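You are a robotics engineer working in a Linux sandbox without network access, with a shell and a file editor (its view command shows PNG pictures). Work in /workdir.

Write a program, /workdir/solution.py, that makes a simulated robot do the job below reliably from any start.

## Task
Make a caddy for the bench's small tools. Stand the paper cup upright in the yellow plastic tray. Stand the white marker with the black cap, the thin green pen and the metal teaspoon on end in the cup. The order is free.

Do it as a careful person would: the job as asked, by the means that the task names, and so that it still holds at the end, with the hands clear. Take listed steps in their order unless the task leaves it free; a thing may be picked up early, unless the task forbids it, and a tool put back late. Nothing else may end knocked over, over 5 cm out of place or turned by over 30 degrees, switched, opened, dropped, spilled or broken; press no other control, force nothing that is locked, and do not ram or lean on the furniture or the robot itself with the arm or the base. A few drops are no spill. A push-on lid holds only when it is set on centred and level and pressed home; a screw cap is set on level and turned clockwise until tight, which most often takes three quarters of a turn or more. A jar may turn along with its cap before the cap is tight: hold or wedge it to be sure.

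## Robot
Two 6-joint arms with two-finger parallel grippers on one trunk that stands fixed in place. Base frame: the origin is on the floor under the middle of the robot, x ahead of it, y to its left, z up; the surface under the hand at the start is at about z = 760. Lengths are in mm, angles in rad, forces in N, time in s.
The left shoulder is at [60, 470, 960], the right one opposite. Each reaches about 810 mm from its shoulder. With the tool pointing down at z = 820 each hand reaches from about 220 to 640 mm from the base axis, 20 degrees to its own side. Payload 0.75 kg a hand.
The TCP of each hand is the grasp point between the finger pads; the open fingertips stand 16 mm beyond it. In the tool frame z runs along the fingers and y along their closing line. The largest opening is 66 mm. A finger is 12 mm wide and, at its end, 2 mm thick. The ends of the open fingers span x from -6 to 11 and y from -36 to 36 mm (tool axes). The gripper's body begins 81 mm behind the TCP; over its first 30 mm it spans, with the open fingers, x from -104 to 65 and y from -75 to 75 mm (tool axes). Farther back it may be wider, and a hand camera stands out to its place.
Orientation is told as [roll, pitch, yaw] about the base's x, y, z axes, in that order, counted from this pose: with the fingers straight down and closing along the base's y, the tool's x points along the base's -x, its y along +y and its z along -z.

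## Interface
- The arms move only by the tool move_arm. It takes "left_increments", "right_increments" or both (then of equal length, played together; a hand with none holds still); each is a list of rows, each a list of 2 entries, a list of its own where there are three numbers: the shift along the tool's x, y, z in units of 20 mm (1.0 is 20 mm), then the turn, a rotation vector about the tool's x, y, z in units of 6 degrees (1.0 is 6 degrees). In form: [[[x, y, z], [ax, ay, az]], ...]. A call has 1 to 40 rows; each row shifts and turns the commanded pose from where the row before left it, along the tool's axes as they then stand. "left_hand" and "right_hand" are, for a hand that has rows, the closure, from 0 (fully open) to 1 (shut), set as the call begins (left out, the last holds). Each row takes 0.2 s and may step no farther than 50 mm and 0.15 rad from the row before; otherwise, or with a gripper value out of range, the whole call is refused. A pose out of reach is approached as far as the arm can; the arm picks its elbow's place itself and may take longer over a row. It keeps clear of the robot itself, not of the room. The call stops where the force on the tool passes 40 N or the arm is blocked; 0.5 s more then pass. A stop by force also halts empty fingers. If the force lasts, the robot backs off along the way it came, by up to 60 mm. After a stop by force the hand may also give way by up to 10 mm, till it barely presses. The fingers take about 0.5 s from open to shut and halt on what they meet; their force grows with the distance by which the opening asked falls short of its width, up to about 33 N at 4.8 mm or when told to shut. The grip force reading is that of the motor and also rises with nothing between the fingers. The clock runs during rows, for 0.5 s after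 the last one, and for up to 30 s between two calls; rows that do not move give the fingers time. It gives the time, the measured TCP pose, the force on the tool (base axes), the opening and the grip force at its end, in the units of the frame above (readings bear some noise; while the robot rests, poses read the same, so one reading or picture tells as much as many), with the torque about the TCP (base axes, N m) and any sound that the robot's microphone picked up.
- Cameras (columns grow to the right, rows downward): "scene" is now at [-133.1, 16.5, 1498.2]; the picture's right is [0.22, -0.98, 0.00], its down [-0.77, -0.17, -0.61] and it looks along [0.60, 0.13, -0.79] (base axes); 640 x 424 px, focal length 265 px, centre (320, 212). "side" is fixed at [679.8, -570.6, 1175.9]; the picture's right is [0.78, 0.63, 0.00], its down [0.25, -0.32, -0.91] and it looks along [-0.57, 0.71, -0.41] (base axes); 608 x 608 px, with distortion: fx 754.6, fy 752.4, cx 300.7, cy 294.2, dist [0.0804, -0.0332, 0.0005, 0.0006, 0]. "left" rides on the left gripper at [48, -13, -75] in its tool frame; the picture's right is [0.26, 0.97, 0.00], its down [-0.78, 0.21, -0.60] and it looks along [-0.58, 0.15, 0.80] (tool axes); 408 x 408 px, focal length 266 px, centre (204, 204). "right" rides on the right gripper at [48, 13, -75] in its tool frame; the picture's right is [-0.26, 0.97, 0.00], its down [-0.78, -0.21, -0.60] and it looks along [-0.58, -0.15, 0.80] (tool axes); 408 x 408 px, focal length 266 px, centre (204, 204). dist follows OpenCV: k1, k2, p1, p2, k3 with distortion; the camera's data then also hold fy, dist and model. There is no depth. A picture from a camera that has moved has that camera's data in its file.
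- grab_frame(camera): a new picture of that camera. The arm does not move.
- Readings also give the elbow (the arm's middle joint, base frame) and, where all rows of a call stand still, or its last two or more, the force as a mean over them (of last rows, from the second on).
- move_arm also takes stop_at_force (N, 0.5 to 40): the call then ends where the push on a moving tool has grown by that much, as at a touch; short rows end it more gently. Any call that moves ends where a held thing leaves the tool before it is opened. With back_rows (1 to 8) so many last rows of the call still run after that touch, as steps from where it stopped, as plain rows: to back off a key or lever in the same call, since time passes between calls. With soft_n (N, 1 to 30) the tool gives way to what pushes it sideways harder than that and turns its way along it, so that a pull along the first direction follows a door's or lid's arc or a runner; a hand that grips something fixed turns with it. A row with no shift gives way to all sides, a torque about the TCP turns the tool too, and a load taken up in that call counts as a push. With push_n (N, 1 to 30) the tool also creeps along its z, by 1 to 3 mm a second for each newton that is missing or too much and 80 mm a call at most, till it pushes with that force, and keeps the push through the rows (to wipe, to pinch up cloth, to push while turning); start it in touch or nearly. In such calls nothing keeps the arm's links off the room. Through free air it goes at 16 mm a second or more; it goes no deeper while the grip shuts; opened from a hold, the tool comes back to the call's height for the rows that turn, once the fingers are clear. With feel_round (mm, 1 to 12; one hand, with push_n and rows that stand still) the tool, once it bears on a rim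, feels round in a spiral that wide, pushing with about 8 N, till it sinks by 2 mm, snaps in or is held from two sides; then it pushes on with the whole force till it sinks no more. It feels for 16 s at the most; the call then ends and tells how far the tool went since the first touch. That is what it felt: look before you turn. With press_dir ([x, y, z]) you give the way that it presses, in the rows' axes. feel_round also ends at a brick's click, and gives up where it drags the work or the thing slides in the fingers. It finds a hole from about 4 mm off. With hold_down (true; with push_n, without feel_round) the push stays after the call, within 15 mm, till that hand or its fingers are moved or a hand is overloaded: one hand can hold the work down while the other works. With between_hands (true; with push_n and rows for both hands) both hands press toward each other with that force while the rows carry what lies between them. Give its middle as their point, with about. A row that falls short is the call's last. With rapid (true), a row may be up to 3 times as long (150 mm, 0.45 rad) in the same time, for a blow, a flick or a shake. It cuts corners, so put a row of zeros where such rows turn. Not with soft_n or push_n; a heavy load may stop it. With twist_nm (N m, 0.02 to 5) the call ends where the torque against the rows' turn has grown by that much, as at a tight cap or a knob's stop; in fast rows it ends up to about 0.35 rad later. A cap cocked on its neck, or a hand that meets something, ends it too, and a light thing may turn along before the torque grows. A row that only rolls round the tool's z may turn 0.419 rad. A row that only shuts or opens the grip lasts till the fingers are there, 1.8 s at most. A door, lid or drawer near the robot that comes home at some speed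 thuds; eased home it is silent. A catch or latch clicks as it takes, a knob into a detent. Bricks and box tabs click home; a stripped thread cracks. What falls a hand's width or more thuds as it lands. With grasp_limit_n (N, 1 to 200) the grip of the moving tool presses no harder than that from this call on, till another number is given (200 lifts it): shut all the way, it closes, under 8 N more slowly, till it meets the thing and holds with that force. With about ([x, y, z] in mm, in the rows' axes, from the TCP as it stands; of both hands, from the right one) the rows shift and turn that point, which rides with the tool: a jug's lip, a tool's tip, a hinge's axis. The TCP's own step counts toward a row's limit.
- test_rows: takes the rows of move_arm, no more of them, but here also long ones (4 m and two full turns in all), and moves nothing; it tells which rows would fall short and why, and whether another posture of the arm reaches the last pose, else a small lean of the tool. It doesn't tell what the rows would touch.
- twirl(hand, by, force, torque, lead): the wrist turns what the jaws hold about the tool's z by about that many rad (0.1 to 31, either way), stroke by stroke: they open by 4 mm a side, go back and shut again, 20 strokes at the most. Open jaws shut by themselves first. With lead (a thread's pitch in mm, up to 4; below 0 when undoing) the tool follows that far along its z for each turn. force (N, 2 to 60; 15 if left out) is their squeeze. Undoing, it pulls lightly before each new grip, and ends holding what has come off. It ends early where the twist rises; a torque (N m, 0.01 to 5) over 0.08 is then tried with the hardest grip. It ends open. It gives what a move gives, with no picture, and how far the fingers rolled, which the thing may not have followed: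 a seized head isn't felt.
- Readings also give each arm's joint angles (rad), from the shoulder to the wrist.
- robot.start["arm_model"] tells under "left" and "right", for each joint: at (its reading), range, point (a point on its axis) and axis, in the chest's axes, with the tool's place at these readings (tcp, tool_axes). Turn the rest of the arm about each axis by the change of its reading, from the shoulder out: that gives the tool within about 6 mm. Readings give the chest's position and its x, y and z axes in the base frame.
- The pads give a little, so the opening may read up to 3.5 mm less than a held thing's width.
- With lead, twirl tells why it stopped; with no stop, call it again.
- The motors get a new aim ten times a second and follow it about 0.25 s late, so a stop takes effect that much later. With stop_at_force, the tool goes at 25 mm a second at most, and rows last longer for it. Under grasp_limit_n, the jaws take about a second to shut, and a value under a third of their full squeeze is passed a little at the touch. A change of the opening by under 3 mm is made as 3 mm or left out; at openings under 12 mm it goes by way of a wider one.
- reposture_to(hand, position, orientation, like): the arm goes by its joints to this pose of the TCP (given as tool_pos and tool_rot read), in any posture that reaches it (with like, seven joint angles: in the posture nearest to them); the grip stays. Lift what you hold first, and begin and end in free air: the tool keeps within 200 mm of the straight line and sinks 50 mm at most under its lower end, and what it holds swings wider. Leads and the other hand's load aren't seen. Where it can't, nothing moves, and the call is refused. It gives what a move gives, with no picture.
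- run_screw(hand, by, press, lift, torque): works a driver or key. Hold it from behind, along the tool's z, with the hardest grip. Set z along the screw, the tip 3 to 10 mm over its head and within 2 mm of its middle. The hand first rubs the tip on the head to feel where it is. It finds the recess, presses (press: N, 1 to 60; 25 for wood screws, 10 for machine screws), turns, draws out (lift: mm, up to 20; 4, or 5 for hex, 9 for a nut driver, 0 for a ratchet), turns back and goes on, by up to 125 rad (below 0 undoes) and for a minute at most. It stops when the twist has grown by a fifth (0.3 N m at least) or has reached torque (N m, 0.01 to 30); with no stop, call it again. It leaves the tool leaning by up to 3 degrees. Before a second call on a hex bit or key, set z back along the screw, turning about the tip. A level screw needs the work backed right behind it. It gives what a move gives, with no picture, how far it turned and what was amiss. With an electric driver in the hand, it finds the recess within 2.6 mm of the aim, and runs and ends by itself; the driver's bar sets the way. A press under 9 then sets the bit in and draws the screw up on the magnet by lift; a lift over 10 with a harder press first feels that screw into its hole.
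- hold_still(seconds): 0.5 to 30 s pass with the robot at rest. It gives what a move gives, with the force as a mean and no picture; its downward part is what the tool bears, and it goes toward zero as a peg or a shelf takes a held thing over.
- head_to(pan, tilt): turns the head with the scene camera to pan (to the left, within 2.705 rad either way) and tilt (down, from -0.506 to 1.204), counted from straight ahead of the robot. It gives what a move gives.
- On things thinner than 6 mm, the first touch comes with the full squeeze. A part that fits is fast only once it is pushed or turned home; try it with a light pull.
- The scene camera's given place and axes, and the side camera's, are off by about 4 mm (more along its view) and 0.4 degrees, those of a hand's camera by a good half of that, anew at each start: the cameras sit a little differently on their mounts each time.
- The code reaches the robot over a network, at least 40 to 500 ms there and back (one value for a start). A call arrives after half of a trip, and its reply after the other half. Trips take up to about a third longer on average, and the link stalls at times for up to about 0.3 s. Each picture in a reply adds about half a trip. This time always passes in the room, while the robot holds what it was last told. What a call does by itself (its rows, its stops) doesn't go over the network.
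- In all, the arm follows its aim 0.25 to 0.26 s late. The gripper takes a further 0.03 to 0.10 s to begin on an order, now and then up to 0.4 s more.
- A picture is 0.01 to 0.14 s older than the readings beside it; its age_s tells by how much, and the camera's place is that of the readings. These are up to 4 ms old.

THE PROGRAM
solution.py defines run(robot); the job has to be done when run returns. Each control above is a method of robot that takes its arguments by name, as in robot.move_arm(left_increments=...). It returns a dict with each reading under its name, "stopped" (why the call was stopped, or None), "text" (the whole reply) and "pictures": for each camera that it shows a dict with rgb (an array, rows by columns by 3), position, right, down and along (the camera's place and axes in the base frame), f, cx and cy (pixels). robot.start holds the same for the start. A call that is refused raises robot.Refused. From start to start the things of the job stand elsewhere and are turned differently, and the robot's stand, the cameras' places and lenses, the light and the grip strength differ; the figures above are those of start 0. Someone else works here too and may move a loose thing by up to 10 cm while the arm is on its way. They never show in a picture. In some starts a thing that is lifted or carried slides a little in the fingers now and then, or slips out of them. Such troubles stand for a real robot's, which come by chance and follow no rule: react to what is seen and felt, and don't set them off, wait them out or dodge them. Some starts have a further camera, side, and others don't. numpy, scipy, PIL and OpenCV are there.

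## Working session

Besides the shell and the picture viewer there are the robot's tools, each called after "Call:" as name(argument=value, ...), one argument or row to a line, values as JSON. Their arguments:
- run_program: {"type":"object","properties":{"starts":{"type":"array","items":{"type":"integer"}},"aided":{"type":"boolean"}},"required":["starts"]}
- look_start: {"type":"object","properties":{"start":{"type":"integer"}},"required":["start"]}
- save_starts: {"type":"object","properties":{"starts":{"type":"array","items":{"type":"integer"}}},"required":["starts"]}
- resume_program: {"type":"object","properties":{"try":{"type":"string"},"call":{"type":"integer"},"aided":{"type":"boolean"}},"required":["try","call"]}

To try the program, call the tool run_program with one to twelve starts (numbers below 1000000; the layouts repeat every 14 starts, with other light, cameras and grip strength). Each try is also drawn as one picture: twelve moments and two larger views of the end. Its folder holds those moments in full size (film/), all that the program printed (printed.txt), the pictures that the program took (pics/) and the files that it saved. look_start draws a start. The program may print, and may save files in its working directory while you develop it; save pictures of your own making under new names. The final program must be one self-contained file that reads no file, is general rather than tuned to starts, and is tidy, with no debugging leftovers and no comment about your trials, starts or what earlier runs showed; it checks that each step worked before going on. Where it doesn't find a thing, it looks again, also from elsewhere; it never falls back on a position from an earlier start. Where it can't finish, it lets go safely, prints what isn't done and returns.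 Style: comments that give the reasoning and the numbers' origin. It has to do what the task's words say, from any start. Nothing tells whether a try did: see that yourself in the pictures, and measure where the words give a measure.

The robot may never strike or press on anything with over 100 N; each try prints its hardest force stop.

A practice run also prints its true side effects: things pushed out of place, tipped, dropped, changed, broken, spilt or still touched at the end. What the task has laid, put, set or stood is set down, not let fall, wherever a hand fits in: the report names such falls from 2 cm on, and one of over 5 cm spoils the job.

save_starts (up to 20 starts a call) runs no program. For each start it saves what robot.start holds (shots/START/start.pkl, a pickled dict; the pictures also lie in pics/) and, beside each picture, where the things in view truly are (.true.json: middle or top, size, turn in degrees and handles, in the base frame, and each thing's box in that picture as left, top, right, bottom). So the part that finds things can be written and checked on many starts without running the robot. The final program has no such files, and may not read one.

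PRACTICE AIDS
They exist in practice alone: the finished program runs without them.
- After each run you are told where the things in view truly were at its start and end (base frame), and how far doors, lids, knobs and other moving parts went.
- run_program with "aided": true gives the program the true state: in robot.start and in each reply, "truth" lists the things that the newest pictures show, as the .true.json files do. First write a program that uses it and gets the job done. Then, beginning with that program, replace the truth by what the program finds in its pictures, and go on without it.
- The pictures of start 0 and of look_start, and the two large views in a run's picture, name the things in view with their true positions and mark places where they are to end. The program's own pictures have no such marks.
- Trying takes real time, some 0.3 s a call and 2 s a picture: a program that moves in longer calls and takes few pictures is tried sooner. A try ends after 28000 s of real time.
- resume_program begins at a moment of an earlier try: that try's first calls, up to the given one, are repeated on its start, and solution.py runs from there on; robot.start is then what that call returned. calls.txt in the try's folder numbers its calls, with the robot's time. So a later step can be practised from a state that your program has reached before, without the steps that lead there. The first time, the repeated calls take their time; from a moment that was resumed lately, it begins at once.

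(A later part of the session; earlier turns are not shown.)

View /workdir/v/scenes0.png

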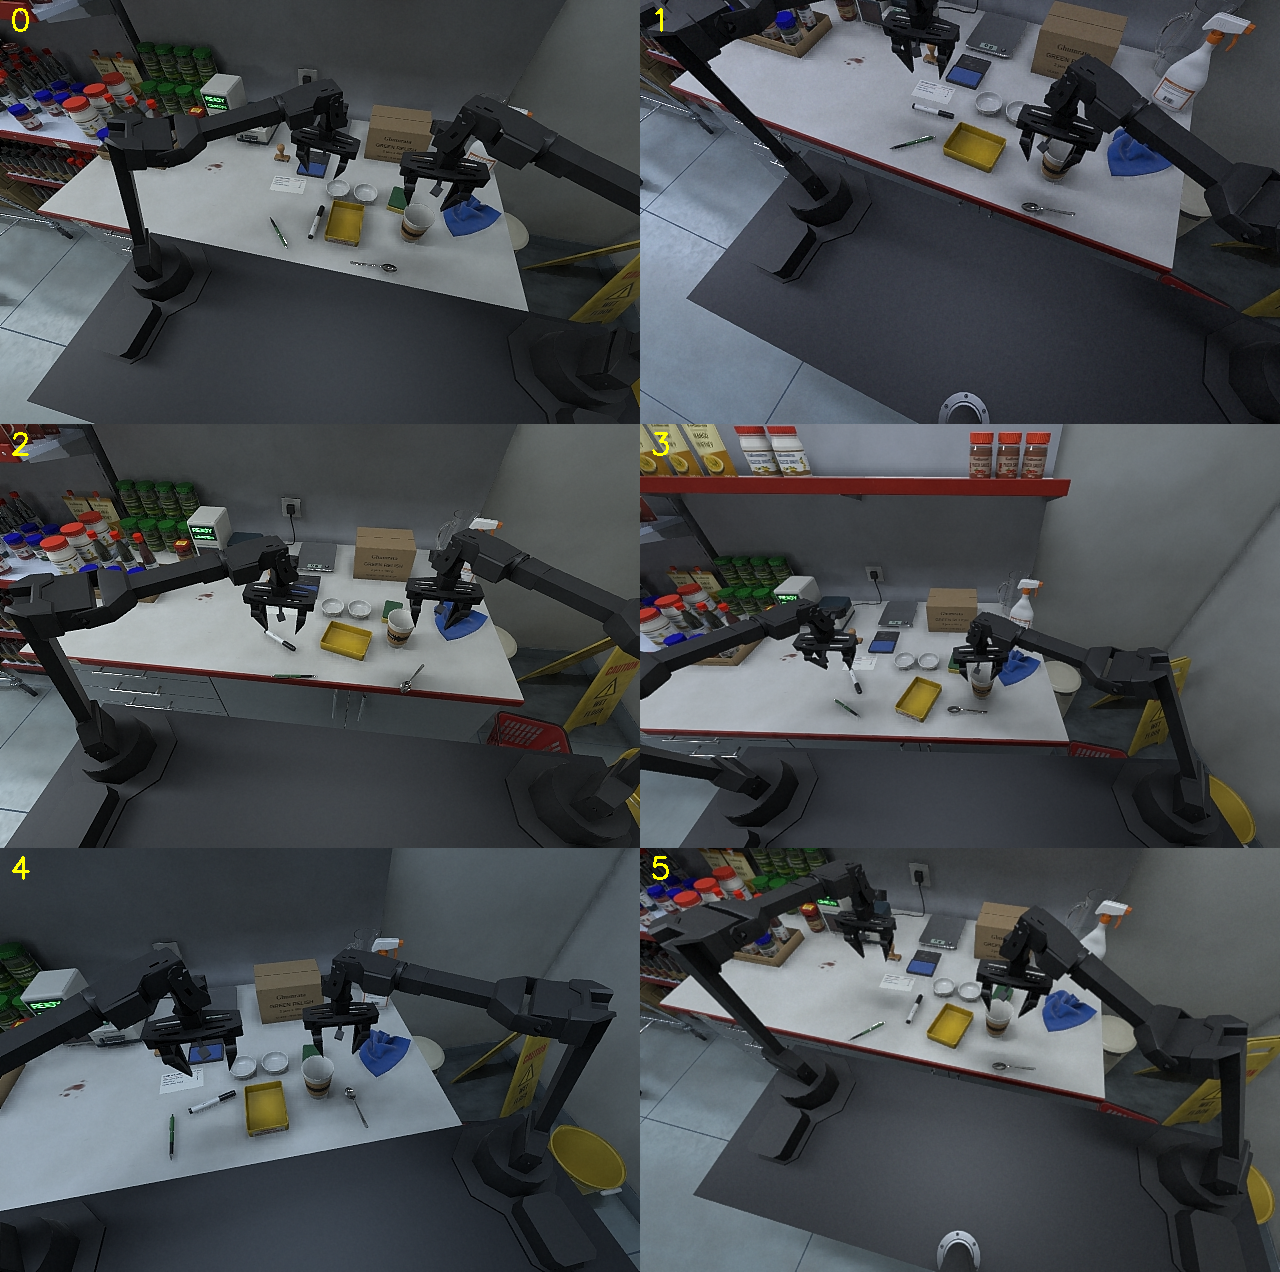

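View /workdir/v/scenes1.png

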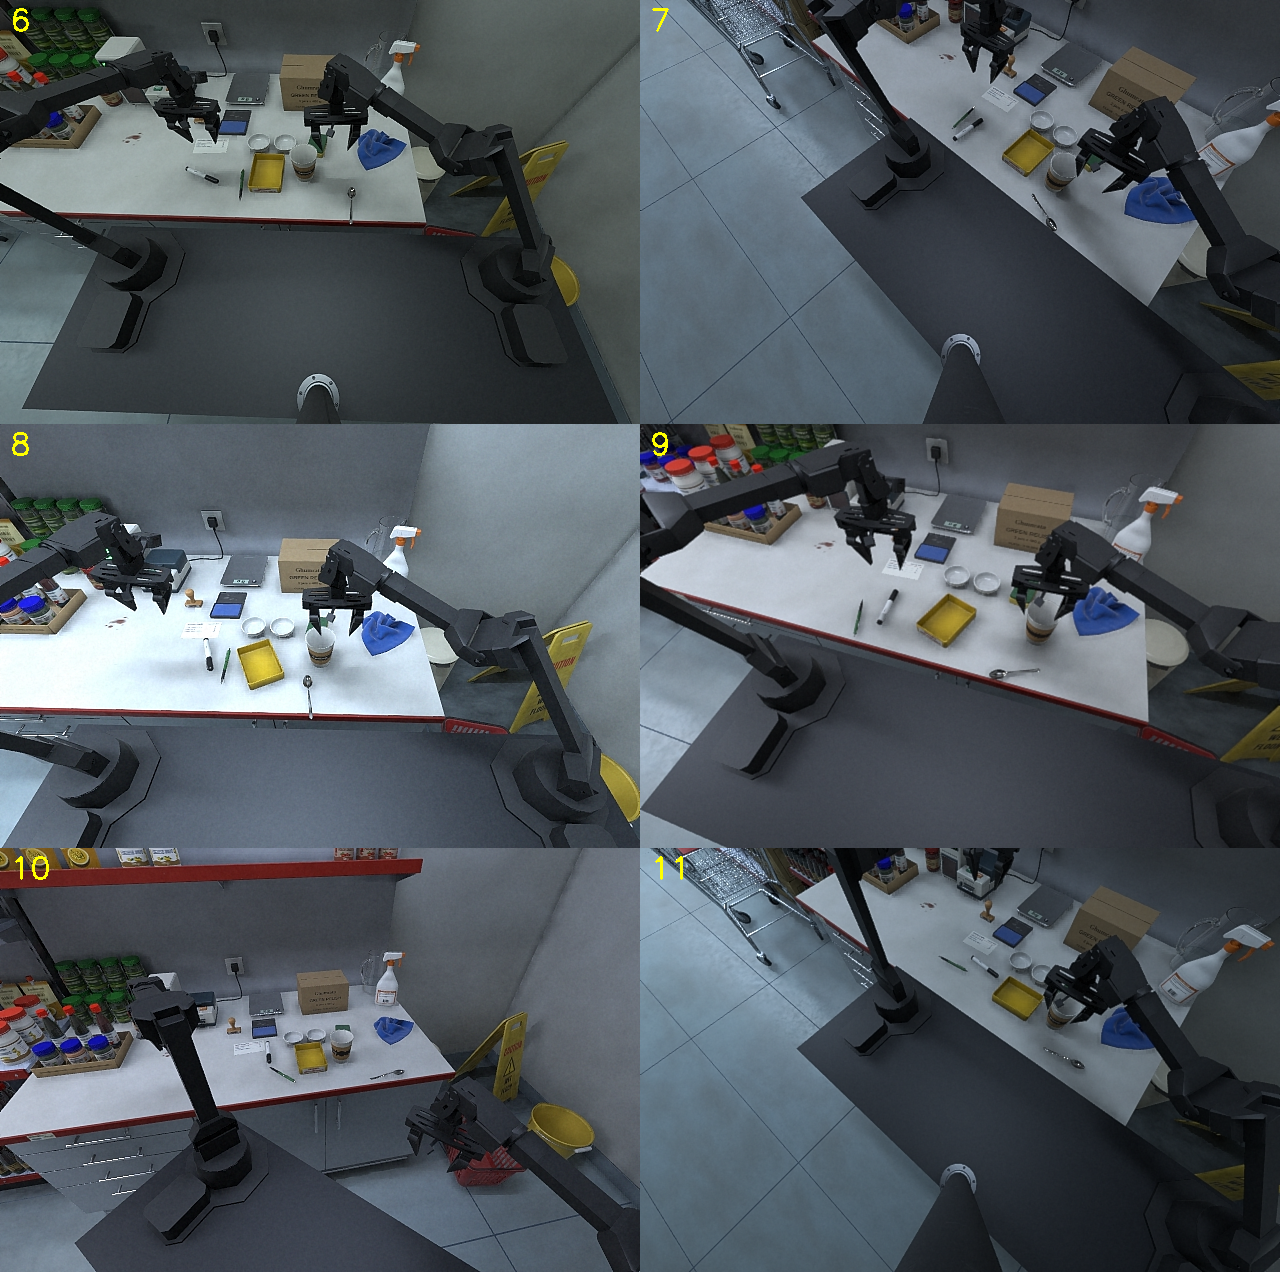

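Call:
look_start(
  start=10,
)

```text
t: 0.0
left_tool_pos: [173.7, 811.1, 992.0]
left_tool_rot: [-0.008, 0.005, 0.0]
left_contact_force: [0.3, -0.6, 1.0]
left_moment: [-0.08, 0.02, 0.0]
left_opening: 66.0
left_finger_force: 0.1
left_joint angles: [-1.248, 0.031, 0.0, 1.761, -0.003, 1.36, -1.248]
left_elbow: [81.9, 535.9, 1257.9]
right_tool_pos: [286.5, 39.8, 954.3]
right_tool_rot: [-0.016, 0.007, 0.002]
right_contact_force: [0.2, -1.3, -0.6]
right_moment: [0.02, 0.03, -0.01]
right_opening: 66.0
right_finger_force: 0.2
right_joint angles: [1.152, 0.845, 0.0, 0.593, 0.0, 1.719, 1.15]
right_elbow: [167.1, -229.2, 1114.9]
chest position: [-0.1, 0.0, 959.8]
chest axes: [[1.0, 0.0, 0.0], [0.0, 1.0, 0.0], [0.0, 0.0, 1.0]]
head pan, tilt: [0.586, 0.698]
pictures: runs/002_start10/pics/000_scene.png, runs/002_start10/pics/000_right.png, runs/002_start10/pics/000_left.png, runs/002_start10/pics/000_side.png
```

View /workdir/runs/002_start10/pics/000_scene.png

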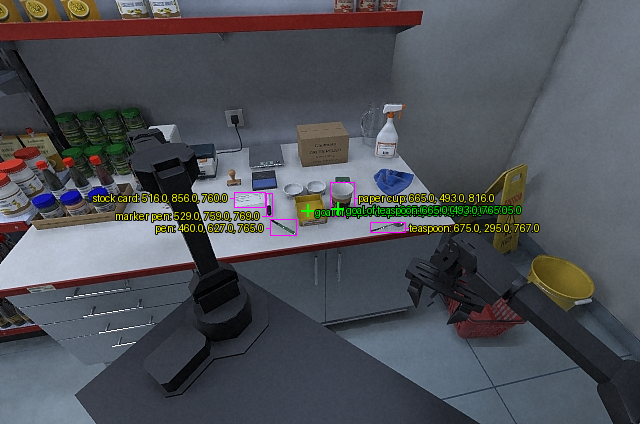

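```bash
cd /workdir; python3 -c "
import pickle,cv2,numpy as np
ims=[]
for s in [0,2,4,8,10,12]:
    d=pickle.load(open(f'shots/{s}/start.pkl','rb'))
    im=d['pictures']['side']['rgb'][:,:,::-1].copy()
    cv2.putText(im,str(s),(10,30),0,1,(0,255,255),2)
    ims.append(cv2.resize(im,(608,608)))
cv2.imwrite(f'v/sides.png',np.vstack([np.hstack(ims[i*3:i*3+3]) for i in range(2)]))
ims=[]
for s in [0,1,3,4,8,12]:
  for c in ['left','right']:
    d=pickle.load(open(f'shots/{s}/start.pkl','rb'))
    im=d['pictures'][c]['rgb'][:,:,::-1].copy()
    cv2.putText(im,str(s),(10,30),0,1,(0,255,255),2)
    ims.append(im)
cv2.imwrite(f'v/hands.png',np.vstack([np.hstack(ims[i*4:i*4+4]) for i in range(3)]))
"; cat shots/10/pics/000_scene.true.json
```

```text
{"time_s": 0.0, "things": [{"name": "paper cup", "centre": [665.0, 493.0, 816.0], "size": [90.0, 88.0, 112.0], "yaw": -125.0, "tilt": 0, "foot_top_z": [760.0, 872.0], "box": [330, 182, 354, 216]}, {"name": "tester tray", "top": [587.0, 587.0, 764.0], "size": [104.0, 144.0], "yaw": -45.0}, {"name": "marker pen", "centre": [529.0, 759.0, 769.0], "size": [135.0, 20.0, 18.0], "yaw": -135.0, "tilt": 0, "foot_top_z": [760.0, 778.0], "box": [266, 193, 272, 216]}, {"name": "paper cup", "top": [665.0, 493.0, 765.0], "size": [42.0, 42.0], "yaw": -125.0}, {"name": "pen", "centre": [460.0, 627.0, 765.0], "size": [142.0, 12.0, 10.0], "yaw": 85.0, "tilt": 0, "foot_top_z": [760.0, 770.0], "box": [270, 219, 296, 235]}, {"name": "teaspoon", "centre": [675.0, 295.0, 767.0], "size": [140.0, 29.0, 14.0], "yaw": -42.0, "tilt": 0, "foot_top_z": [760.0, 774.0], "handles": [[661.0, 308.0, 767.0]], "box": [370, 222, 405, 232]}, {"name": "stock card", "centre": [516.0, 856.0, 760.0], "size": [127.0, 76.0, 0.0], "yaw": -42.0, "tilt": 0, "foot_top_z": [760.0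, 760.0], "box": [234, 192, 265, 207]}]}
```

View /workdir/v/sides.png

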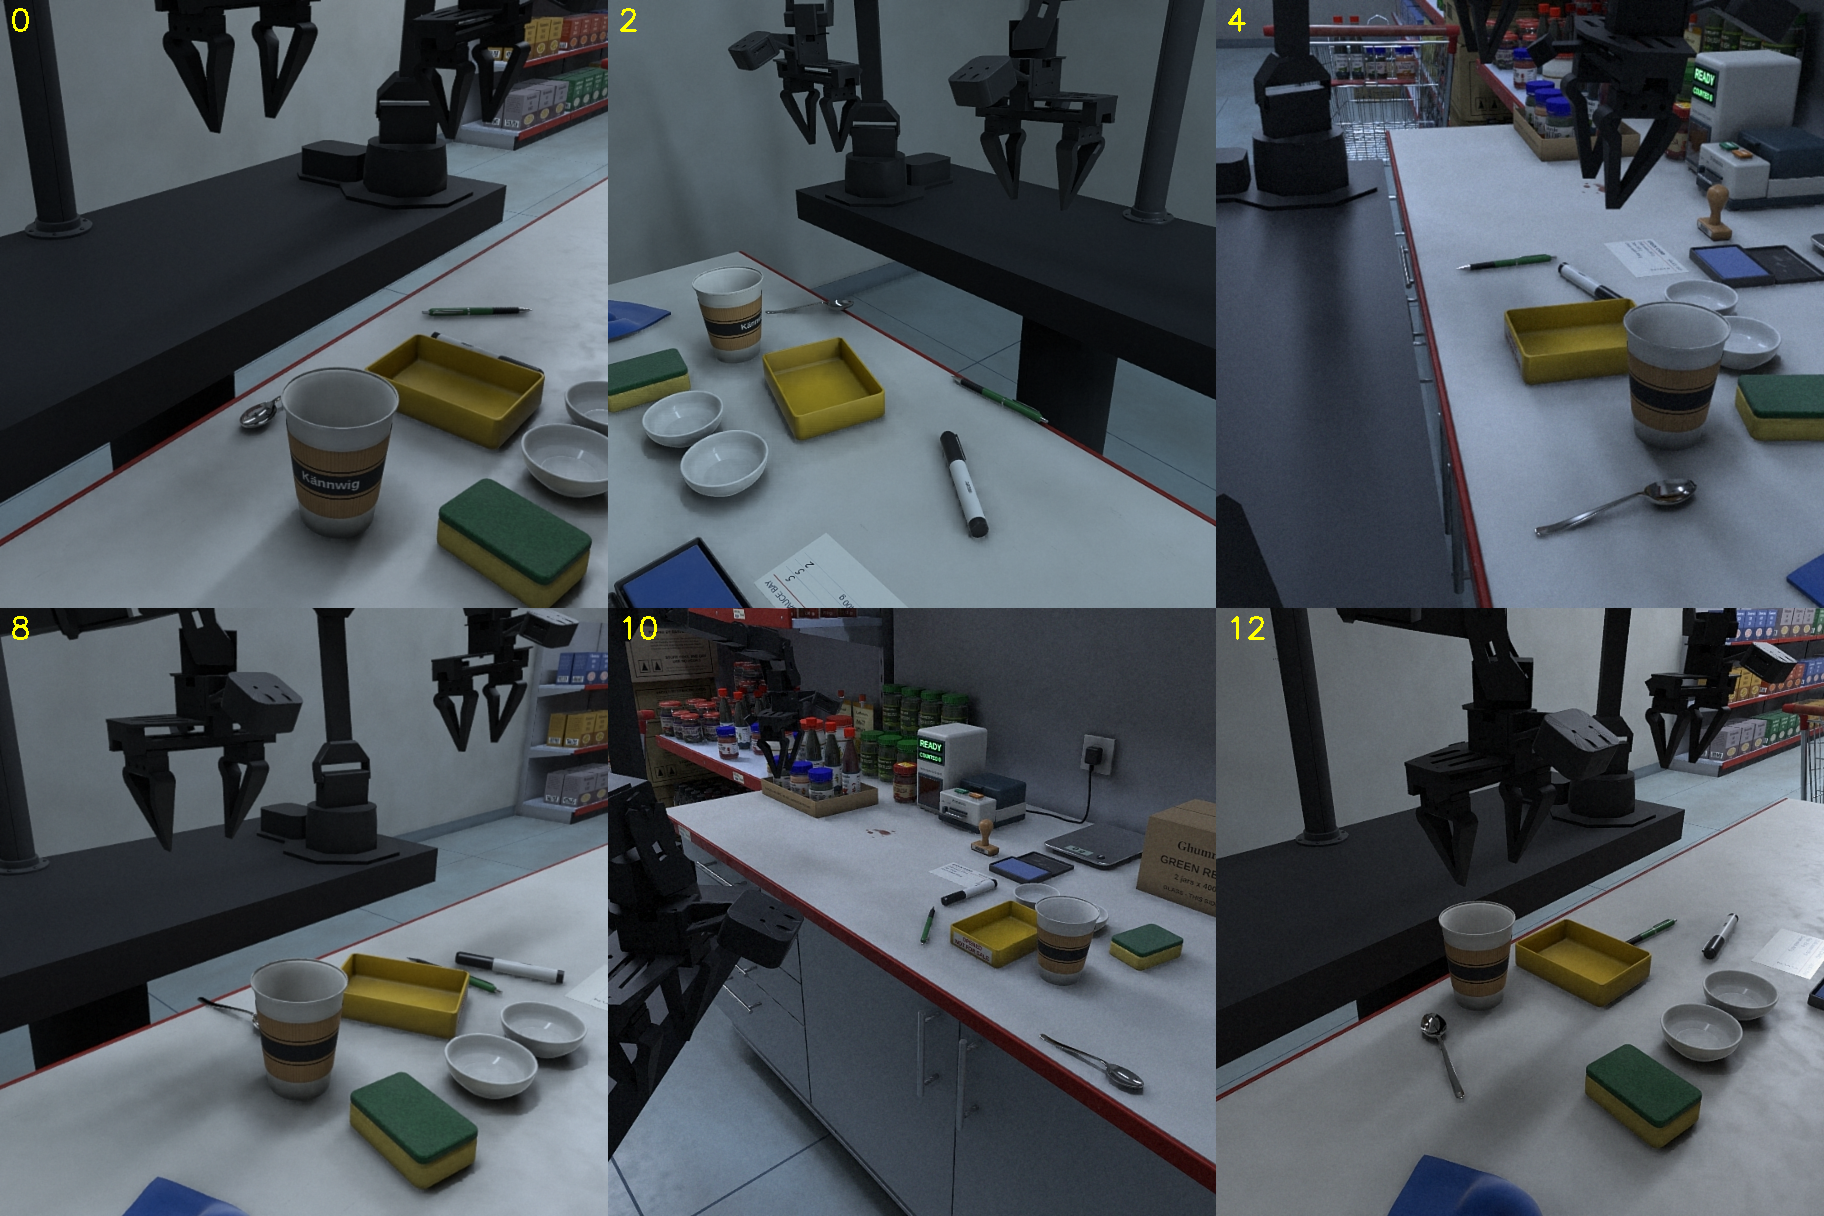

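View /workdir/v/hands.png

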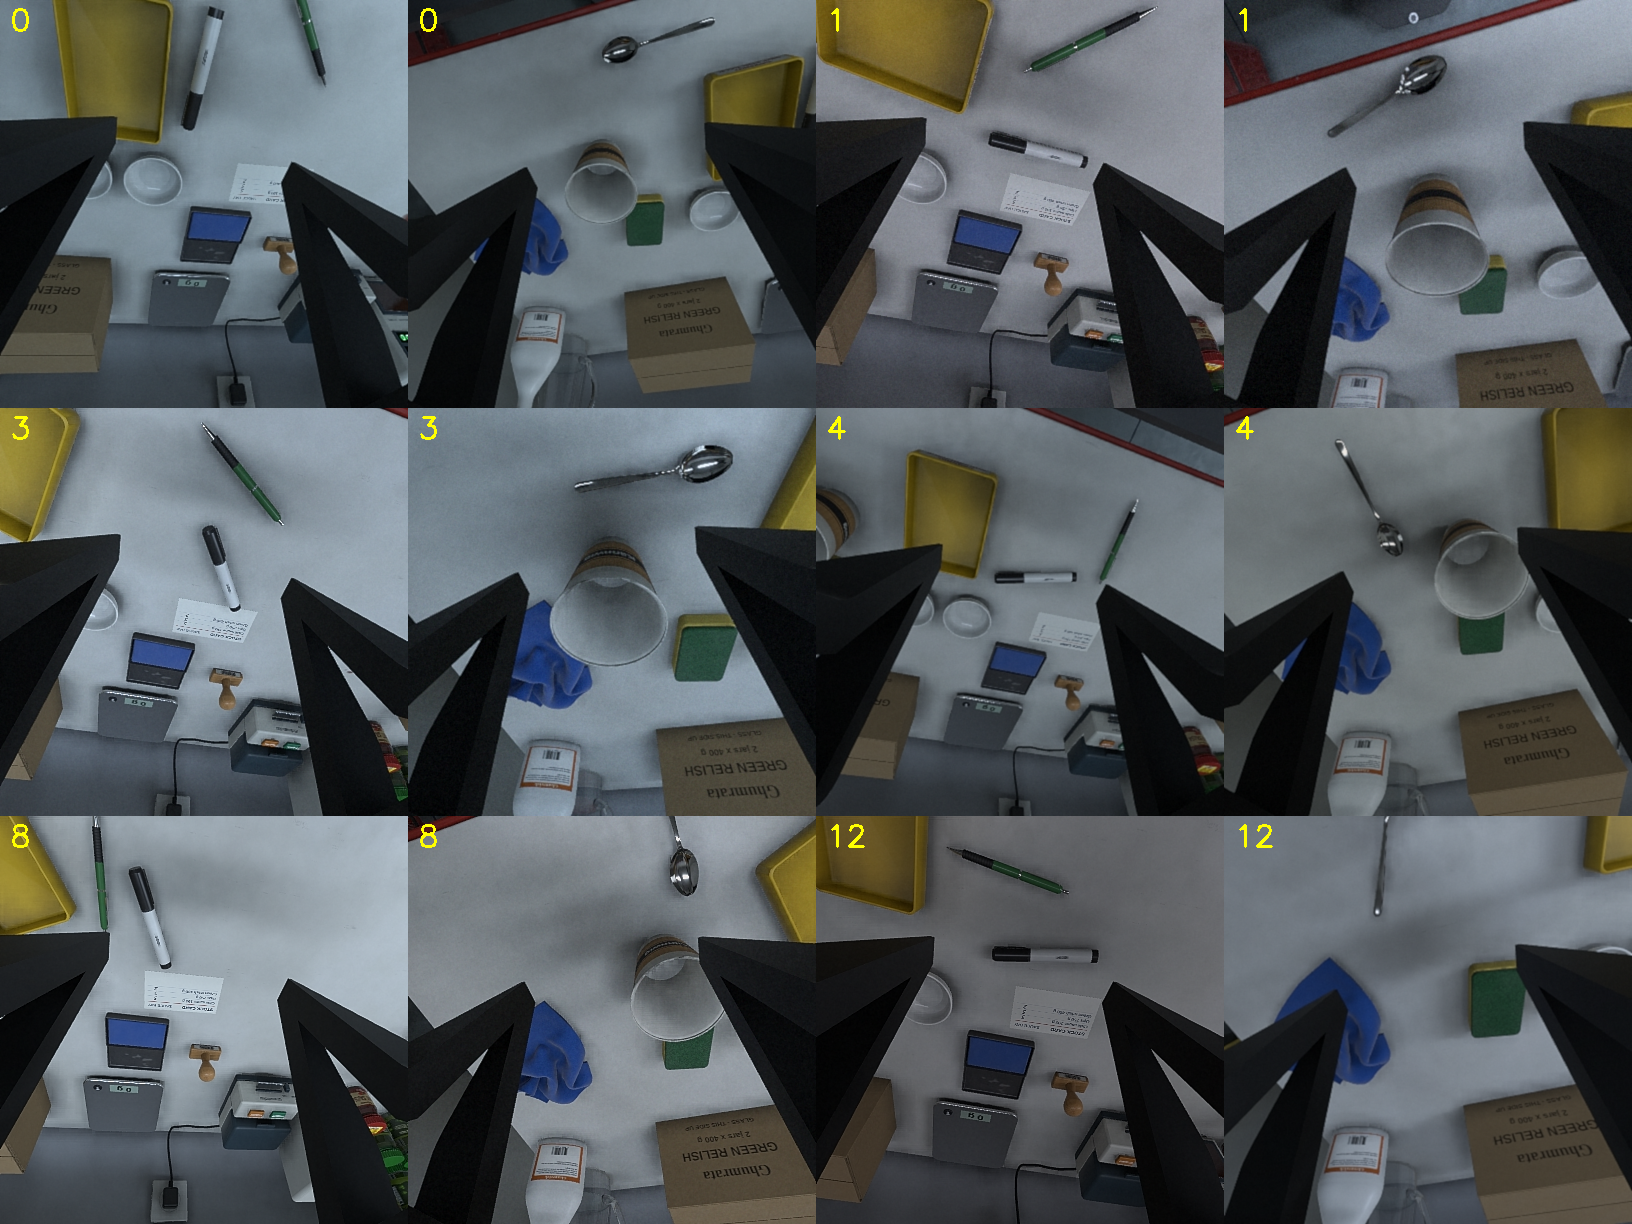

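```bash
cd /workdir; mkdir -p dev; cat > dev/truecam.py <<'EOF'
import numpy as np, json, pickle, itertools
from scipy.optimize import least_squares
from scipy.spatial.transform import Rotation as Rot
def camR(p): return np.array([p['right'],p['down'],p['along']],float).T
def corners(th):
    c=np.array(th['centre']); s=np.array(th['size'])/2; y=np.radians(th['yaw'])
    R=Rot.from_euler('z',y).as_matrix()
    return np.array([c+R@(s*np.array(k)) for k in itertools.product([-1,1],repeat=3)])
def fit(p,things,W,H,verbose=False,prior=True):
    R0=camR(p); t0=np.array(p['position'],float)
    th=[t for t in things if 'size' in t and 'box' in t and 'centre' in t and t.get('tilt',0)==0]
    def res(x):
        R=Rot.from_rotvec(x[:3]).as_matrix()@R0; t=t0+x[3:]
        out=[]
        for k in th:
            q=(corners(k)-t)@R; u=q[:,0]/q[:,2]*p['f']+p['cx']; v=q[:,1]/q[:,2]*p['f']+p['cy']
            b=np.array([u.min(),v.min(),u.max(),v.max()]); o=np.array(k['box'],float)
            ok=[o[0]>0,o[1]>0,o[2]<W-1,o[3]<H-1]
            out+=list((b-o)[ok])
        return np.r_[out,x[3:]/40]
    r=least_squares(res,np.zeros(6),loss='soft_l1',x_scale=[.01]*3+[3]*3)
    J=r.jac; 
    try: sd=np.sqrt(np.diag(np.linalg.inv(J.T@J)))*0.5
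    except: sd=np.ones(6)*99
    if verbose: print(np.round(r.fun,1))
    return r.x,np.sqrt(np.mean(r.fun**2)),len(r.fun)-3,sd
if __name__=='__main__':
    np.set_printoptions(precision=1,suppress=True,linewidth=200)
    for s in range(20):
        d=pickle.load(open(f'shots/{s}/start.pkl','rb'))
        for c in ['left','right','scene']:
            p=d['pictures'][c]; T=json.load(open(f'shots/{s}/pics/000_{c}.true.json'))['things']
            H,W=p['rgb'].shape[:2]
            x,rms,n,sd=fit(p,T,W,H,verbose=(s==0))
            if n<10: continue
            extra=''
            if c!='scene':
                tcp=np.array(d[c+'_tool_pos']); t0=np.array(p['position'])
                e=t0+x[3:]+Rot.from_rotvec(x[:3]).apply(tcp-t0)-tcp
                extra=f'tcp err {e}'
            print(s,c,'rot',np.degrees(x[:3]),'pos',x[3:],'rms %.2f'%rms,n,'sd',np.degrees(sd[:3]),sd[3:],extra)
EOF
python3 dev/truecam.py
```

```text
[  0.2   0.1  -0.4   0.7 -15.7   2.7   3.1  -0.3   0.4   0.4   1.1 -11.2   4.5   0.7 -42.2 -27.    5.4   0.6  -0.8  -0.8  -1.2  -0.9  -0.1  -1.9   0.6   1.8   0.1  -0.    0. ]
0 left rot [ 4.4 -2.1 -4.3] pos [ 4.3 -0.3  1. ] rms 10.11 26 sd [0.4 0.4 0.1] [2.6 2.7 1.3] tcp err [8.1 1.8 3.8]
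[ -6.4 -19.5  11.    0.6  -0.8 -31.5  20.6   2.   -0.9   0.9  12.2  -0.3   1.4  -1.6   0.6  -0.6 -11.3   5.6  -0.3  -0.2   1.2   0.8]
0 right rot [-5.6  1.8 -1.3] pos [-9.  48.2 31.2] rms 10.19 19 sd [0.6 0.6 0.3] [4.4 5.1 2.6] tcp err [-11.7  39.9  31.5]
[-9.4 -3.6  3.5  4.8  0.4 -0.5  0.5  0.7 -0.5 -1.4  2.7  0.5 -0.7 -6.3 -0.2  0.3  0.4 -0.2 -0.6 -0.1 -1.9 -1.   0.8  5.1 -3.1 -1.2 -0.3  4.5  1.4  0.8 -0.   0.7  0.4 -1.5 -0.2  0.6 -0.2 -0.1  0.2]
0 scene rot [ 0.7  0.4 -0.2] pos [-7.6 -5.6  9.4] rms 2.57 36 sd [0.6 0.6 0.2] [6.9 8.8 7.1] 
1 left rot [-1.3 -4.3  3.3] pos [-8.4  0.1  3.5] rms 5.04 26 sd [0.7 0.3 0.1] [2.2 4.2 2.2] tcp err [-3.6  1.2  6.9]
1 right rot [-8.6 -1.5 -0.2] pos [-25.8  40.1   1.4] rms 24.00 15 sd [0.9 0.6 0.3] [2.4 3.6 3.7] tcp err [-23.9  29.    5.6]
1 scene rot [-0.6 -0.5 -1. ] pos [-28.1  18.4  12.4] rms 4.15 40 sd [0.5 0.5 0.2] [6.2 8.  5.8] 
2 left rot [ 4.1  0.2 -0.7] pos [  4.9 -11.3   8.3] rms 2.79 19 sd [0.5 0.5 0.2] [3.4 3.4 2.9] tcp err [ 4.8 -6.4  9.2]
2 right rot [-5.6  0.8 -2.4] pos [-2.2 40.  22.6] rms 9.95 15 sd [1.  0.6 0.3] [3.6 7.6 3.7] tcp err [-4.  30.8 23.6]
2 scene rot [ 0.4  0.1 -0.2] pos [-18.1  -7.4  15.7] rms 2.84 32 sd [0.5 0.6 0.3] [6.2 9.4 9.2] 
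3 left rot [ 1.7 -5.6  0.9] pos [-14.  -12.1   1.6] rms 6.71 26 sd [0.9 0.4 0.2] [2.1 5.2 3. ] tcp err [-6.9 -9.1  7. ]
3 right rot [-2.5 -4.7  3.4] pos [-34.1   8.9   2.1] rms 20.50 11 sd [2.  2.1 4.4] [ 9.8 15.1  3.4] tcp err [-27.4   8.7   6.9]
3 scene rot [-0.1 -0.1 -0.8] pos [-20.2   4.   12.3] rms 1.63 40 sd [0.5 0.5 0.2] [6.7 7.5 6.7] 
4 left rot [-1.8  0.8  1.6] pos [-5.3 16.1 16.4] rms 10.27 27 sd [0.6 0.6 0.3] [4.5 5.3 2.5] tcp err [-6.8 14.9 15.4]
4 right rot [ 1.1 -1.   1.6] pos [-36.2  -4.7  24.3] rms 12.46 14 sd [1.1 0.7 0.9] [4.9 7.2 2.2] tcp err [-34.6  -1.9  24.9]
4 scene rot [-2.1 -0.2 -1.2] pos [-17.9  36.2  12.6] rms 2.08 32 sd [0.4 0.4 0.3] [5.6 8.  5.2] 
5 left rot [3.7 5.5 0.8] pos [ 18.7 -14.6  21.4] rms 15.44 21 sd [0.5 0.8 0.2] [4.6 3.4 3.2] tcp err [11.1 -9.1 18.4]
5 right rot [ 0.3  1.4 -1.5] pos [-12.7  20.8  16.9] rms 7.45 15 sd [0.7 0.8 0.3] [4.7 4.6 3.9] tcp err [-14.9  20.   15.7]
5 scene rot [-0.7 -1.2 -0.5] pos [-28.9  11.6   3.2] rms 1.96 40 sd [0.4 0.4 0.2] [5.  6.9 4.8] 
6 left rot [-1.2  1.4 -4.3] pos [-4.  -1.3  5.8] rms 3.92 27 sd [0.4 0.3 0.1] [1.4 2.4 0.9] tcp err [-5.2 -6.5  4.4]
6 right rot [0.4 2.1 4.7] pos [ -2.2 -29.6  29. ] rms 16.11 10 sd [0.7 3.4 0.3] [19.8  3.7  3.3] tcp err [ -4.  -25.3  27.3]
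6 scene rot [-0.6 -0.6 -0.7] pos [-18.    6.    8.9] rms 2.94 40 sd [0.4 0.4 0.2] [5.8 5.9 6.1] 
7 left rot [-3.3  0.7 -2.7] pos [2.4 9.4 7.1] rms 10.75 25 sd [0.7 0.5 0.1] [2.7 4.1 2.2] tcp err [1.9 2.7 6. ]
7 scene rot [-1.4  0.1 -0.4] pos [-21.7  13.9  38.5] rms 3.74 40 sd [0.6 0.6 0.3] [7.1 9.9 8.6] 
8 left rot [ 3.3 -4.4 -2.3] pos [-5.4 10.4 -1.3] rms 2.28 21 sd [0.8 0.6 0.2] [3.3 5.3 4. ] tcp err [ 0.9 12.6  3.4]
8 right rot [  0.9 -24.5   3.5] pos [-155.1  -24.3  -50.4] rms 11.67 10 sd [1.3 8.1 1.7] [40.2  2.9 39. ] tcp err [-127.9  -19.6  -24.1]
8 scene rot [-0.8  0.2 -0.5] pos [-21.2  15.9  13.3] rms 1.73 40 sd [0.4 0.4 0.2] [5.4 6.3 6.6] 
9 left rot [-5.2  1.6  0.9] pos [-0.8 14.7  9.8] rms 10.88 24 sd [0.5 0.5 0.2] [3.7 4.3 2.4] tcp err [-3.1  8.2  7.6]
9 right rot [ 3.4  7.8 -5.2] pos [ 1.2 10.6 86.1] rms 38.96 10 sd [2.8 1.4 3.4] [ 8.2 20.3  4.2] tcp err [-10.6  11.5  79.8]
9 scene rot [-1.1 -0.4 -1. ] pos [-18.9  13.3   9.7] rms 2.93 32 sd [0.4 0.5 0.3] [6.1 7.6 5.3] 
10 left rot [-19.6  -0.5 -22.8] pos [  0.4 266.9 -13.3] rms 9.67 12 sd [2.3 1.2 2.5] [ 9.3 29.6 19.6] tcp err [ -3.5 222.2  -9.1]
10 scene rot [ 0.7 -1.1  0.7] pos [-26.2 -17.8  -1.8] rms 1.79 20 sd [0.5 0.8 0.5] [13.1 12.1 11.8] 
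11 left rot [-3.3  0.6 -2. ] pos [-1.  13.4  5.7] rms 4.47 30 sd [0.4 0.5 0.2] [3.3 3.3 1.1] tcp err [-1.6  7.3  4.7]
11 right rot [ 2.3 -3.4  2. ] pos [-27.2  -0.4   9.9] rms 20.19 15 sd [0.6 0.6 0.2] [2.6 2.3 2.6] tcp err [-22.5   4.2  12.4]
11 scene rot [-1.   0.4 -1.3] pos [-24.   13.4  33.8] rms 3.35 40 sd [0.6 0.7 0.3] [9.  9.9 8.3] 
12 left rot [-2.6  0.9 -4.1] pos [-7.6  3.   6.5] rms 4.62 26 sd [1.  0.5 0.2] [2.9 6.5 2.4] tcp err [-8.  -4.   5.3]
12 scene rot [-1.2 -0.5 -0.8] pos [-21.8  28.1   2.9] rms 2.13 40 sd [0.5 0.5 0.2] [6.5 8.2 6.6] 
13 left rot [-1.6  0.2  3.9] pos [ -8.8 -13.6   4.8] rms 14.41 25 sd [0.8 0.3 0.1] [1.7 4.6 1.4] tcp err [-10.1 -12.5   4.3]
13 right rot [-8.1  1.9  1.4] pos [13.5 28.9 26.4] rms 16.70 14 sd [1.7 0.5 0.8] [ 4.6 12.3  2.4] tcp err [11.4 19.5 27.4]
13 scene rot [-1.   0.2 -0.8] pos [-18.5  13.4  16.6] rms 4.00 40 sd [0.3 0.4 0.2] [4.5 5.7 6.1] 
14 left rot [ 5.9 -2.  -5.3] pos [ 7.3 -7.8 -5. ] rms 13.93 29 sd [0.4 0.3 0.1] [1.7 2.  1.3] tcp err [11.3 -4.6 -1.8]
14 right rot [-5.6  1.1 -1. ] pos [-15.7  50.6  36.1] rms 12.38 19 sd [0.8 0.8 0.3] [5.3 5.9 3.6] tcp err [-17.4  42.5  37. ]
14 scene rot [-0.7  0.3  0.2] pos [-11.9   7.5  19.3] rms 4.10 40 sd [0.4 0.4 0.2] [4.6 5.9 5.4] 
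15 left rot [-0.4 -4.3  3.1] pos [-9.9 -8.6 -2.4] rms 3.94 19 sd [0.7 0.8 0.2] [6.1 5.4 2.8] tcp err [-5.  -6.4  1.3]
15 right rot [ 3.4  6.6 -0.7] pos [ 4.1  1.9 59.5] rms 16.10 14 sd [3.1 2.5 1.8] [ 8.2  9.5 10.9] tcp err [-5.   5.9 53.9]
15 scene rot [-0.9  0.3 -1.3] pos [-14.   17.4  36.8] rms 3.23 32 sd [0.5 0.7 0.3] [9.8 9.  7.7] 
16 left rot [ 2.1 -0.6 -0.8] pos [-3.4  3.1  9.4] rms 5.25 24 sd [0.3 0.5 0.2] [2.3 2.  3.6] tcp err [-2.5  5.2 10.4]
16 scene rot [-0.1  0.1 -0.6] pos [-16.5   9.3  18.7] rms 2.99 28 sd [0.5 0.5 0.3] [5.7 8.8 8.2] 
17 left rot [ 0.8 -5.5  1.4] pos [-10.9 -13.9   0. ] rms 7.64 18 sd [0.9 1.  0.4] [5.6 6.9 5.7] tcp err [ -4.3 -11.6   5. ]
17 right rot [-2.4 -0.4  0.5] pos [-8.8 16.   7.7] rms 16.71 15 sd [0.6 0.7 0.2] [4.3 4.  2.7] tcp err [-8.1 13.3  8.6]
17 scene rot [-1.6 -0.6 -1.8] pos [-30.1  43.   22.9] rms 3.40 32 sd [0.5 0.7 0.3] [ 8.8 10.2  7.4] 
18 left rot [-0.3  4.7  0.6] pos [17.5 10.6 34.2] rms 11.54 28 sd [1.3 0.7 0.3] [4.4 8.3 1.9] tcp err [10.8 10.7 30.5]
18 right rot [-1.5 -0.5  0.7] pos [-32.1  15.6  20.9] rms 14.58 18 sd [0.4 0.7 0.5] [5.4 2.5 1.1] tcp err [-31.3  14.3  21.6]
18 scene rot [-1.1  0.5 -0.4] pos [-17.8  14.1  24.8] rms 3.56 40 sd [0.5 0.4 0.2] [5.6 8.1 5.7] 
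19 left rot [ 3.9  8.4 -0.2] pos [ 44.4 -16.2  35.4] rms 9.32 28 sd [0.8 1.5 0.4] [11.3  7.   6.2] tcp err [ 32.9 -10.9  30.5]
19 right rot [ 0.3 -1.3  2.5] pos [-16.   10.8  21.4] rms 20.37 13 sd [3.2 1.1 1.6] [ 5.4 19.3  4.3] tcp err [-13.8  13.3  22.4]
19 scene rot [-1.  -0.8 -0.3] pos [-22.6  14.6  10.4] rms 2.04 40 sd [0.4 0.4 0.2] [5.1 5.7 4.1] 
```

```bash
cd /workdir; cat > solution.py <<'EOF'
import time, numpy as np
def run(robot):
    print([m for m in dir(robot) if not m.startswith('_')])
    def show(r):
        print('KEYS',[k for k in r.keys()], 'PICS', list(r.get('pictures',{}).keys()))
        print(r['text']); print('-----')
    Z=[[0,0,0],[0,0,0]]
    t=time.time()
    r=robot.move_arm(left_increments=[Z]*2); show(r); print('wall',time.time()-t)
    for i in range(2):
        r=robot.move_arm(left_increments=[Z]*2); print(r['t'],r['left_tool_pos'],r['left_tool_rot'],r['left_contact_force'])
    for i in range(3):
        r=robot.move_arm(left_increments=[[[0,0,1],[0,0,0]]]*2); print('down40',r['t'],r['left_tool_pos'],r['left_tool_rot'],r['left_contact_force'])
        r=robot.move_arm(left_increments=[Z]*2); print(r['t'],r['left_tool_pos'],r['left_tool_rot'],r['left_contact_force'])
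    for i in range(3):
        r=robot.move_arm(left_increments=[[[0,0,-1],[0,0,0]]]*2); print('up40',r['t'],r['left_tool_pos'],r['left_tool_rot'],r['left_contact_force'])
    for i in range(6):
        r=robot.move_arm(left_increments=[[[0.1,0,0],[0,0,0]]]); print('x2',r['t'],r['left_tool_pos'],r['left_tool_rot'],r['left_contact_force'])
    t=time.time()
    r=robot.grab_frame(camera='left'); show(r); print('wall',time.time()-t)
    r=robot.test_rows(left_increments=[[[-25,0,0],[0,0,0]]]); show(r)
    r=robot.test_rows(left_increments=[[[0,0,0],[0,-15,0]],[[0,0,0],[0,0,30]]]); show(r)
    r=robot.head_to(pan=0.0,tilt=0.9); show(r)
    r=robot.hold_still(seconds=0.5); show(r)
    r=robot.move_arm(left_increments=[Z]*4,left_hand=1.0); show(r)
    r=robot.grab_frame(camera='left')
    r=robot.move_arm(left_increments=[Z]*4,left_hand=0.5); print(r['left_opening'],r['left_finger_force'])
    r=robot.grab_frame(camera='left')
    r=robot.reposture_to(hand='left',position=[400,250,950],orientation=[0,-0.8,0]); show(r)
    r=robot.move_arm(left_increments=[Z]*2); print(r['t'],r['left_tool_pos'],r['left_tool_rot'],r['left_contact_force'])
EOF
```

```text
(no output)
```

Call:
run_program(
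  starts=[0],
  aided=true,
)

```text
start 0: the program ran to its end; ended at 28 s after 29 calls; force stops 0; side effects: none; picture: runs/003_start0/film.png
truly, at the start (base frame, mm): paper cup middle [390.0, -163.0, 816.0], turned 26.0 degrees; tester tray top [380.0, 50.0, 764.0], turned -90.0 degrees; marker pen middle [370.0, 143.0, 769.0], turned -4.0 degrees; paper cup top [390.0, -163.0, 765.0], turned 26.0 degrees; pen middle [305.0, 258.0, 765.0], turned 42.0 degrees; teaspoon middle [251.0, -58.0, 767.0], turned -89.0 degrees; tray for opened packs middle [380.0, 50.0, 777.0], turned -90.0 degrees; tasting dish middle [520.0, 100.0, 775.0], turned -90.0 degrees; tasting dish middle [520.0, 0.0, 775.0], turned -90.0 degrees; stock card middle [520.0, 290.0, 760.0], turned -87.0 degrees; sponge middle [520.0, -120.0, 776.0]; ink pad middle [650.0, 220.0, 768.0], turned -90.0 degrees
truly, at the end (base frame, mm): paper cup middle [390.0, -163.0, 816.0], turned 26.0 degrees; tester tray top [380.0, 50.0, 764.0], turned -90.0 degrees; marker pen middle [370.0, 143.0, 769.0], turned -4.0 degrees; paper cup top [390.0, -163.0, 765.0], turned 26.0 degrees; pen middle [305.0, 258.0, 765.0], turned 42.0 degrees; teaspoon middle [251.0, -58.0, 767.0], turned -89.0 degrees; stock card middle [520.0, 290.0, 760.0], turned -87.0 degrees; tasting dish middle [520.0, 100.0, 775.0], turned -90.0 degrees; tray for opened packs middle [380.0, 50.0, 777.0], turned -90.0 degrees; ink pad middle [650.0, 220.0, 768.0], turned -90.0 degrees; rubber stamp middle [650.0, 355.0, 799.0], turned -90.0 degrees; tasting dish middle [520.0, 0.0, 775.0], turned -90.0 degrees; sponge middle [520.0, -120.0, 776.0]; check scale tare button middle [779.0, 145.0,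 779.0], slid to -0.0 (shut 0.0, open 2.0); clear key middle [744.0, 480.0, 844.0], slid to -0.0 (shut 0.0, open 3.0)
truly, parts that move: check scale tare button slides from 0 (shut) to 2 (open) mm: -0 at the start, -0 to -0 on the way, -0 at the end; clear key slides from 0 (shut) to 3 (open) mm: -0 at the start, -0 to -0 on the way, -0 at the end
t_force', 'left_mean force', 'left_moment', 'left_opening', 'left_finger_force', 'left_joint angles', 'left_elbow', 'right_tool_pos', 'right_tool_rot', 'right_contact_force', 'right_mean force', 'right_moment', 'right_opening', 'right_finger_force', 'right_joint angles', 'right_elbow', "left joints allow a turn about the tool's z of", 'chest position', 'chest axes', 'head pan, tilt', 'truth', 'pictures'] PICS []
t: 22.9
left_tool_pos: [324.2, 118.0, 1032.0]
left_tool_rot: [0.028, 0.021, -0.004]
left_contact_force: [13.6, -16.6, 5.9]
left_mean force: [13.76, -17.2, 6.51]
left_moment: [0.32, 0.26, -0.01]
left_opening: 0.0
left_finger_force: 25.7
left_joint angles: [0.927, 0.305, 0.0, 1.253, 0.0, 1.618, 0.922]
left_elbow: [148.0, 351.8, 1228.0]
right_tool_pos: [263.5, -120.8, 1069.8]
right_tool_rot: [-0.011, 0.003, 0.002]
right_contact_force: [-1.0, -2.9, -2.6]
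right_mean force: [-2.3, -3.13, -2.74]
right_moment: [0.09, -0.12, -0.01]
right_opening: 66.0
right_finger_force: 0.0
right_joint angles: [1.044, 0.162, 0.0, 1.332, 0.0, 1.66, 1.04]
right_elbow: [113.9, -376.8, 1246.0]
left joints allow a turn about the tool's z of: [3.84, -2.094]
chest position: [-0.1, -0.3, 960.0]
chest axes: [[1.0, 0.0, 0.0], [0.0, 1.0, 0.0], [0.0, 0.0, 1.0]]
head pan, tilt: [0.0, 0.901]
-----
33.0 0.0
KEYS ['stopped', 'text', 't', 'left_tool_pos', 'left_tool_rot', 'left_contact_force', 'left_moment', 'left_opening', 'left_finger_force', 'left_joint angles', 'left_elbow', 'right_tool_pos', 'right_tool_rot', 'right_contact_force', 'right_moment', 'right_opening', 'right_finger_force', 'right_joint angles', 'right_elbow', 'chest position', 'chest axes', 'head pan, tilt', 'truth', 'pictures'] PICS []
t: 27.1
left_tool_pos: [399.2, 249.5, 938.1]
left_tool_rot: [0.035, -0.777, -0.023]
left_contact_force: [9.4, -12.5, -2.2]
left_moment: [0.18, 0.05, 0.3]
left_opening: 33.0
left_finger_force: 0.1
left_joint angles: [0.845, 0.0, 0.0, 2.213, -1.058, 0.661, 1.618]
left_elbow: [100.0, 425.9, 1260.0]
right_tool_pos: [263.6, -120.7, 1070.1]
right_tool_rot: [-0.009, 0.003, 0.002]
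right_contact_force: [-0.8, -1.5, -1.4]
right_moment: [0.03, -0.14, -0.02]
right_opening: 66.0
right_finger_force: 0.1
right_joint angles: [1.044, 0.162, 0.0, 1.33, 0.0, 1.66, 1.04]
right_elbow: [113.9, -376.8, 1246.0]
chest position: [-0.1, -0.3, 960.0]
chest axes: [[1.0, 0.0, 0.0], [0.0, 1.0, 0.0], [0.0, 0.0, 1.0]]
head pan, tilt: [0.0, 0.901]
-----
28.2 [398.9, 249.7, 937.9] [0.035, -0.777, -0.025] [9.1, -11.8, -2.0]
```

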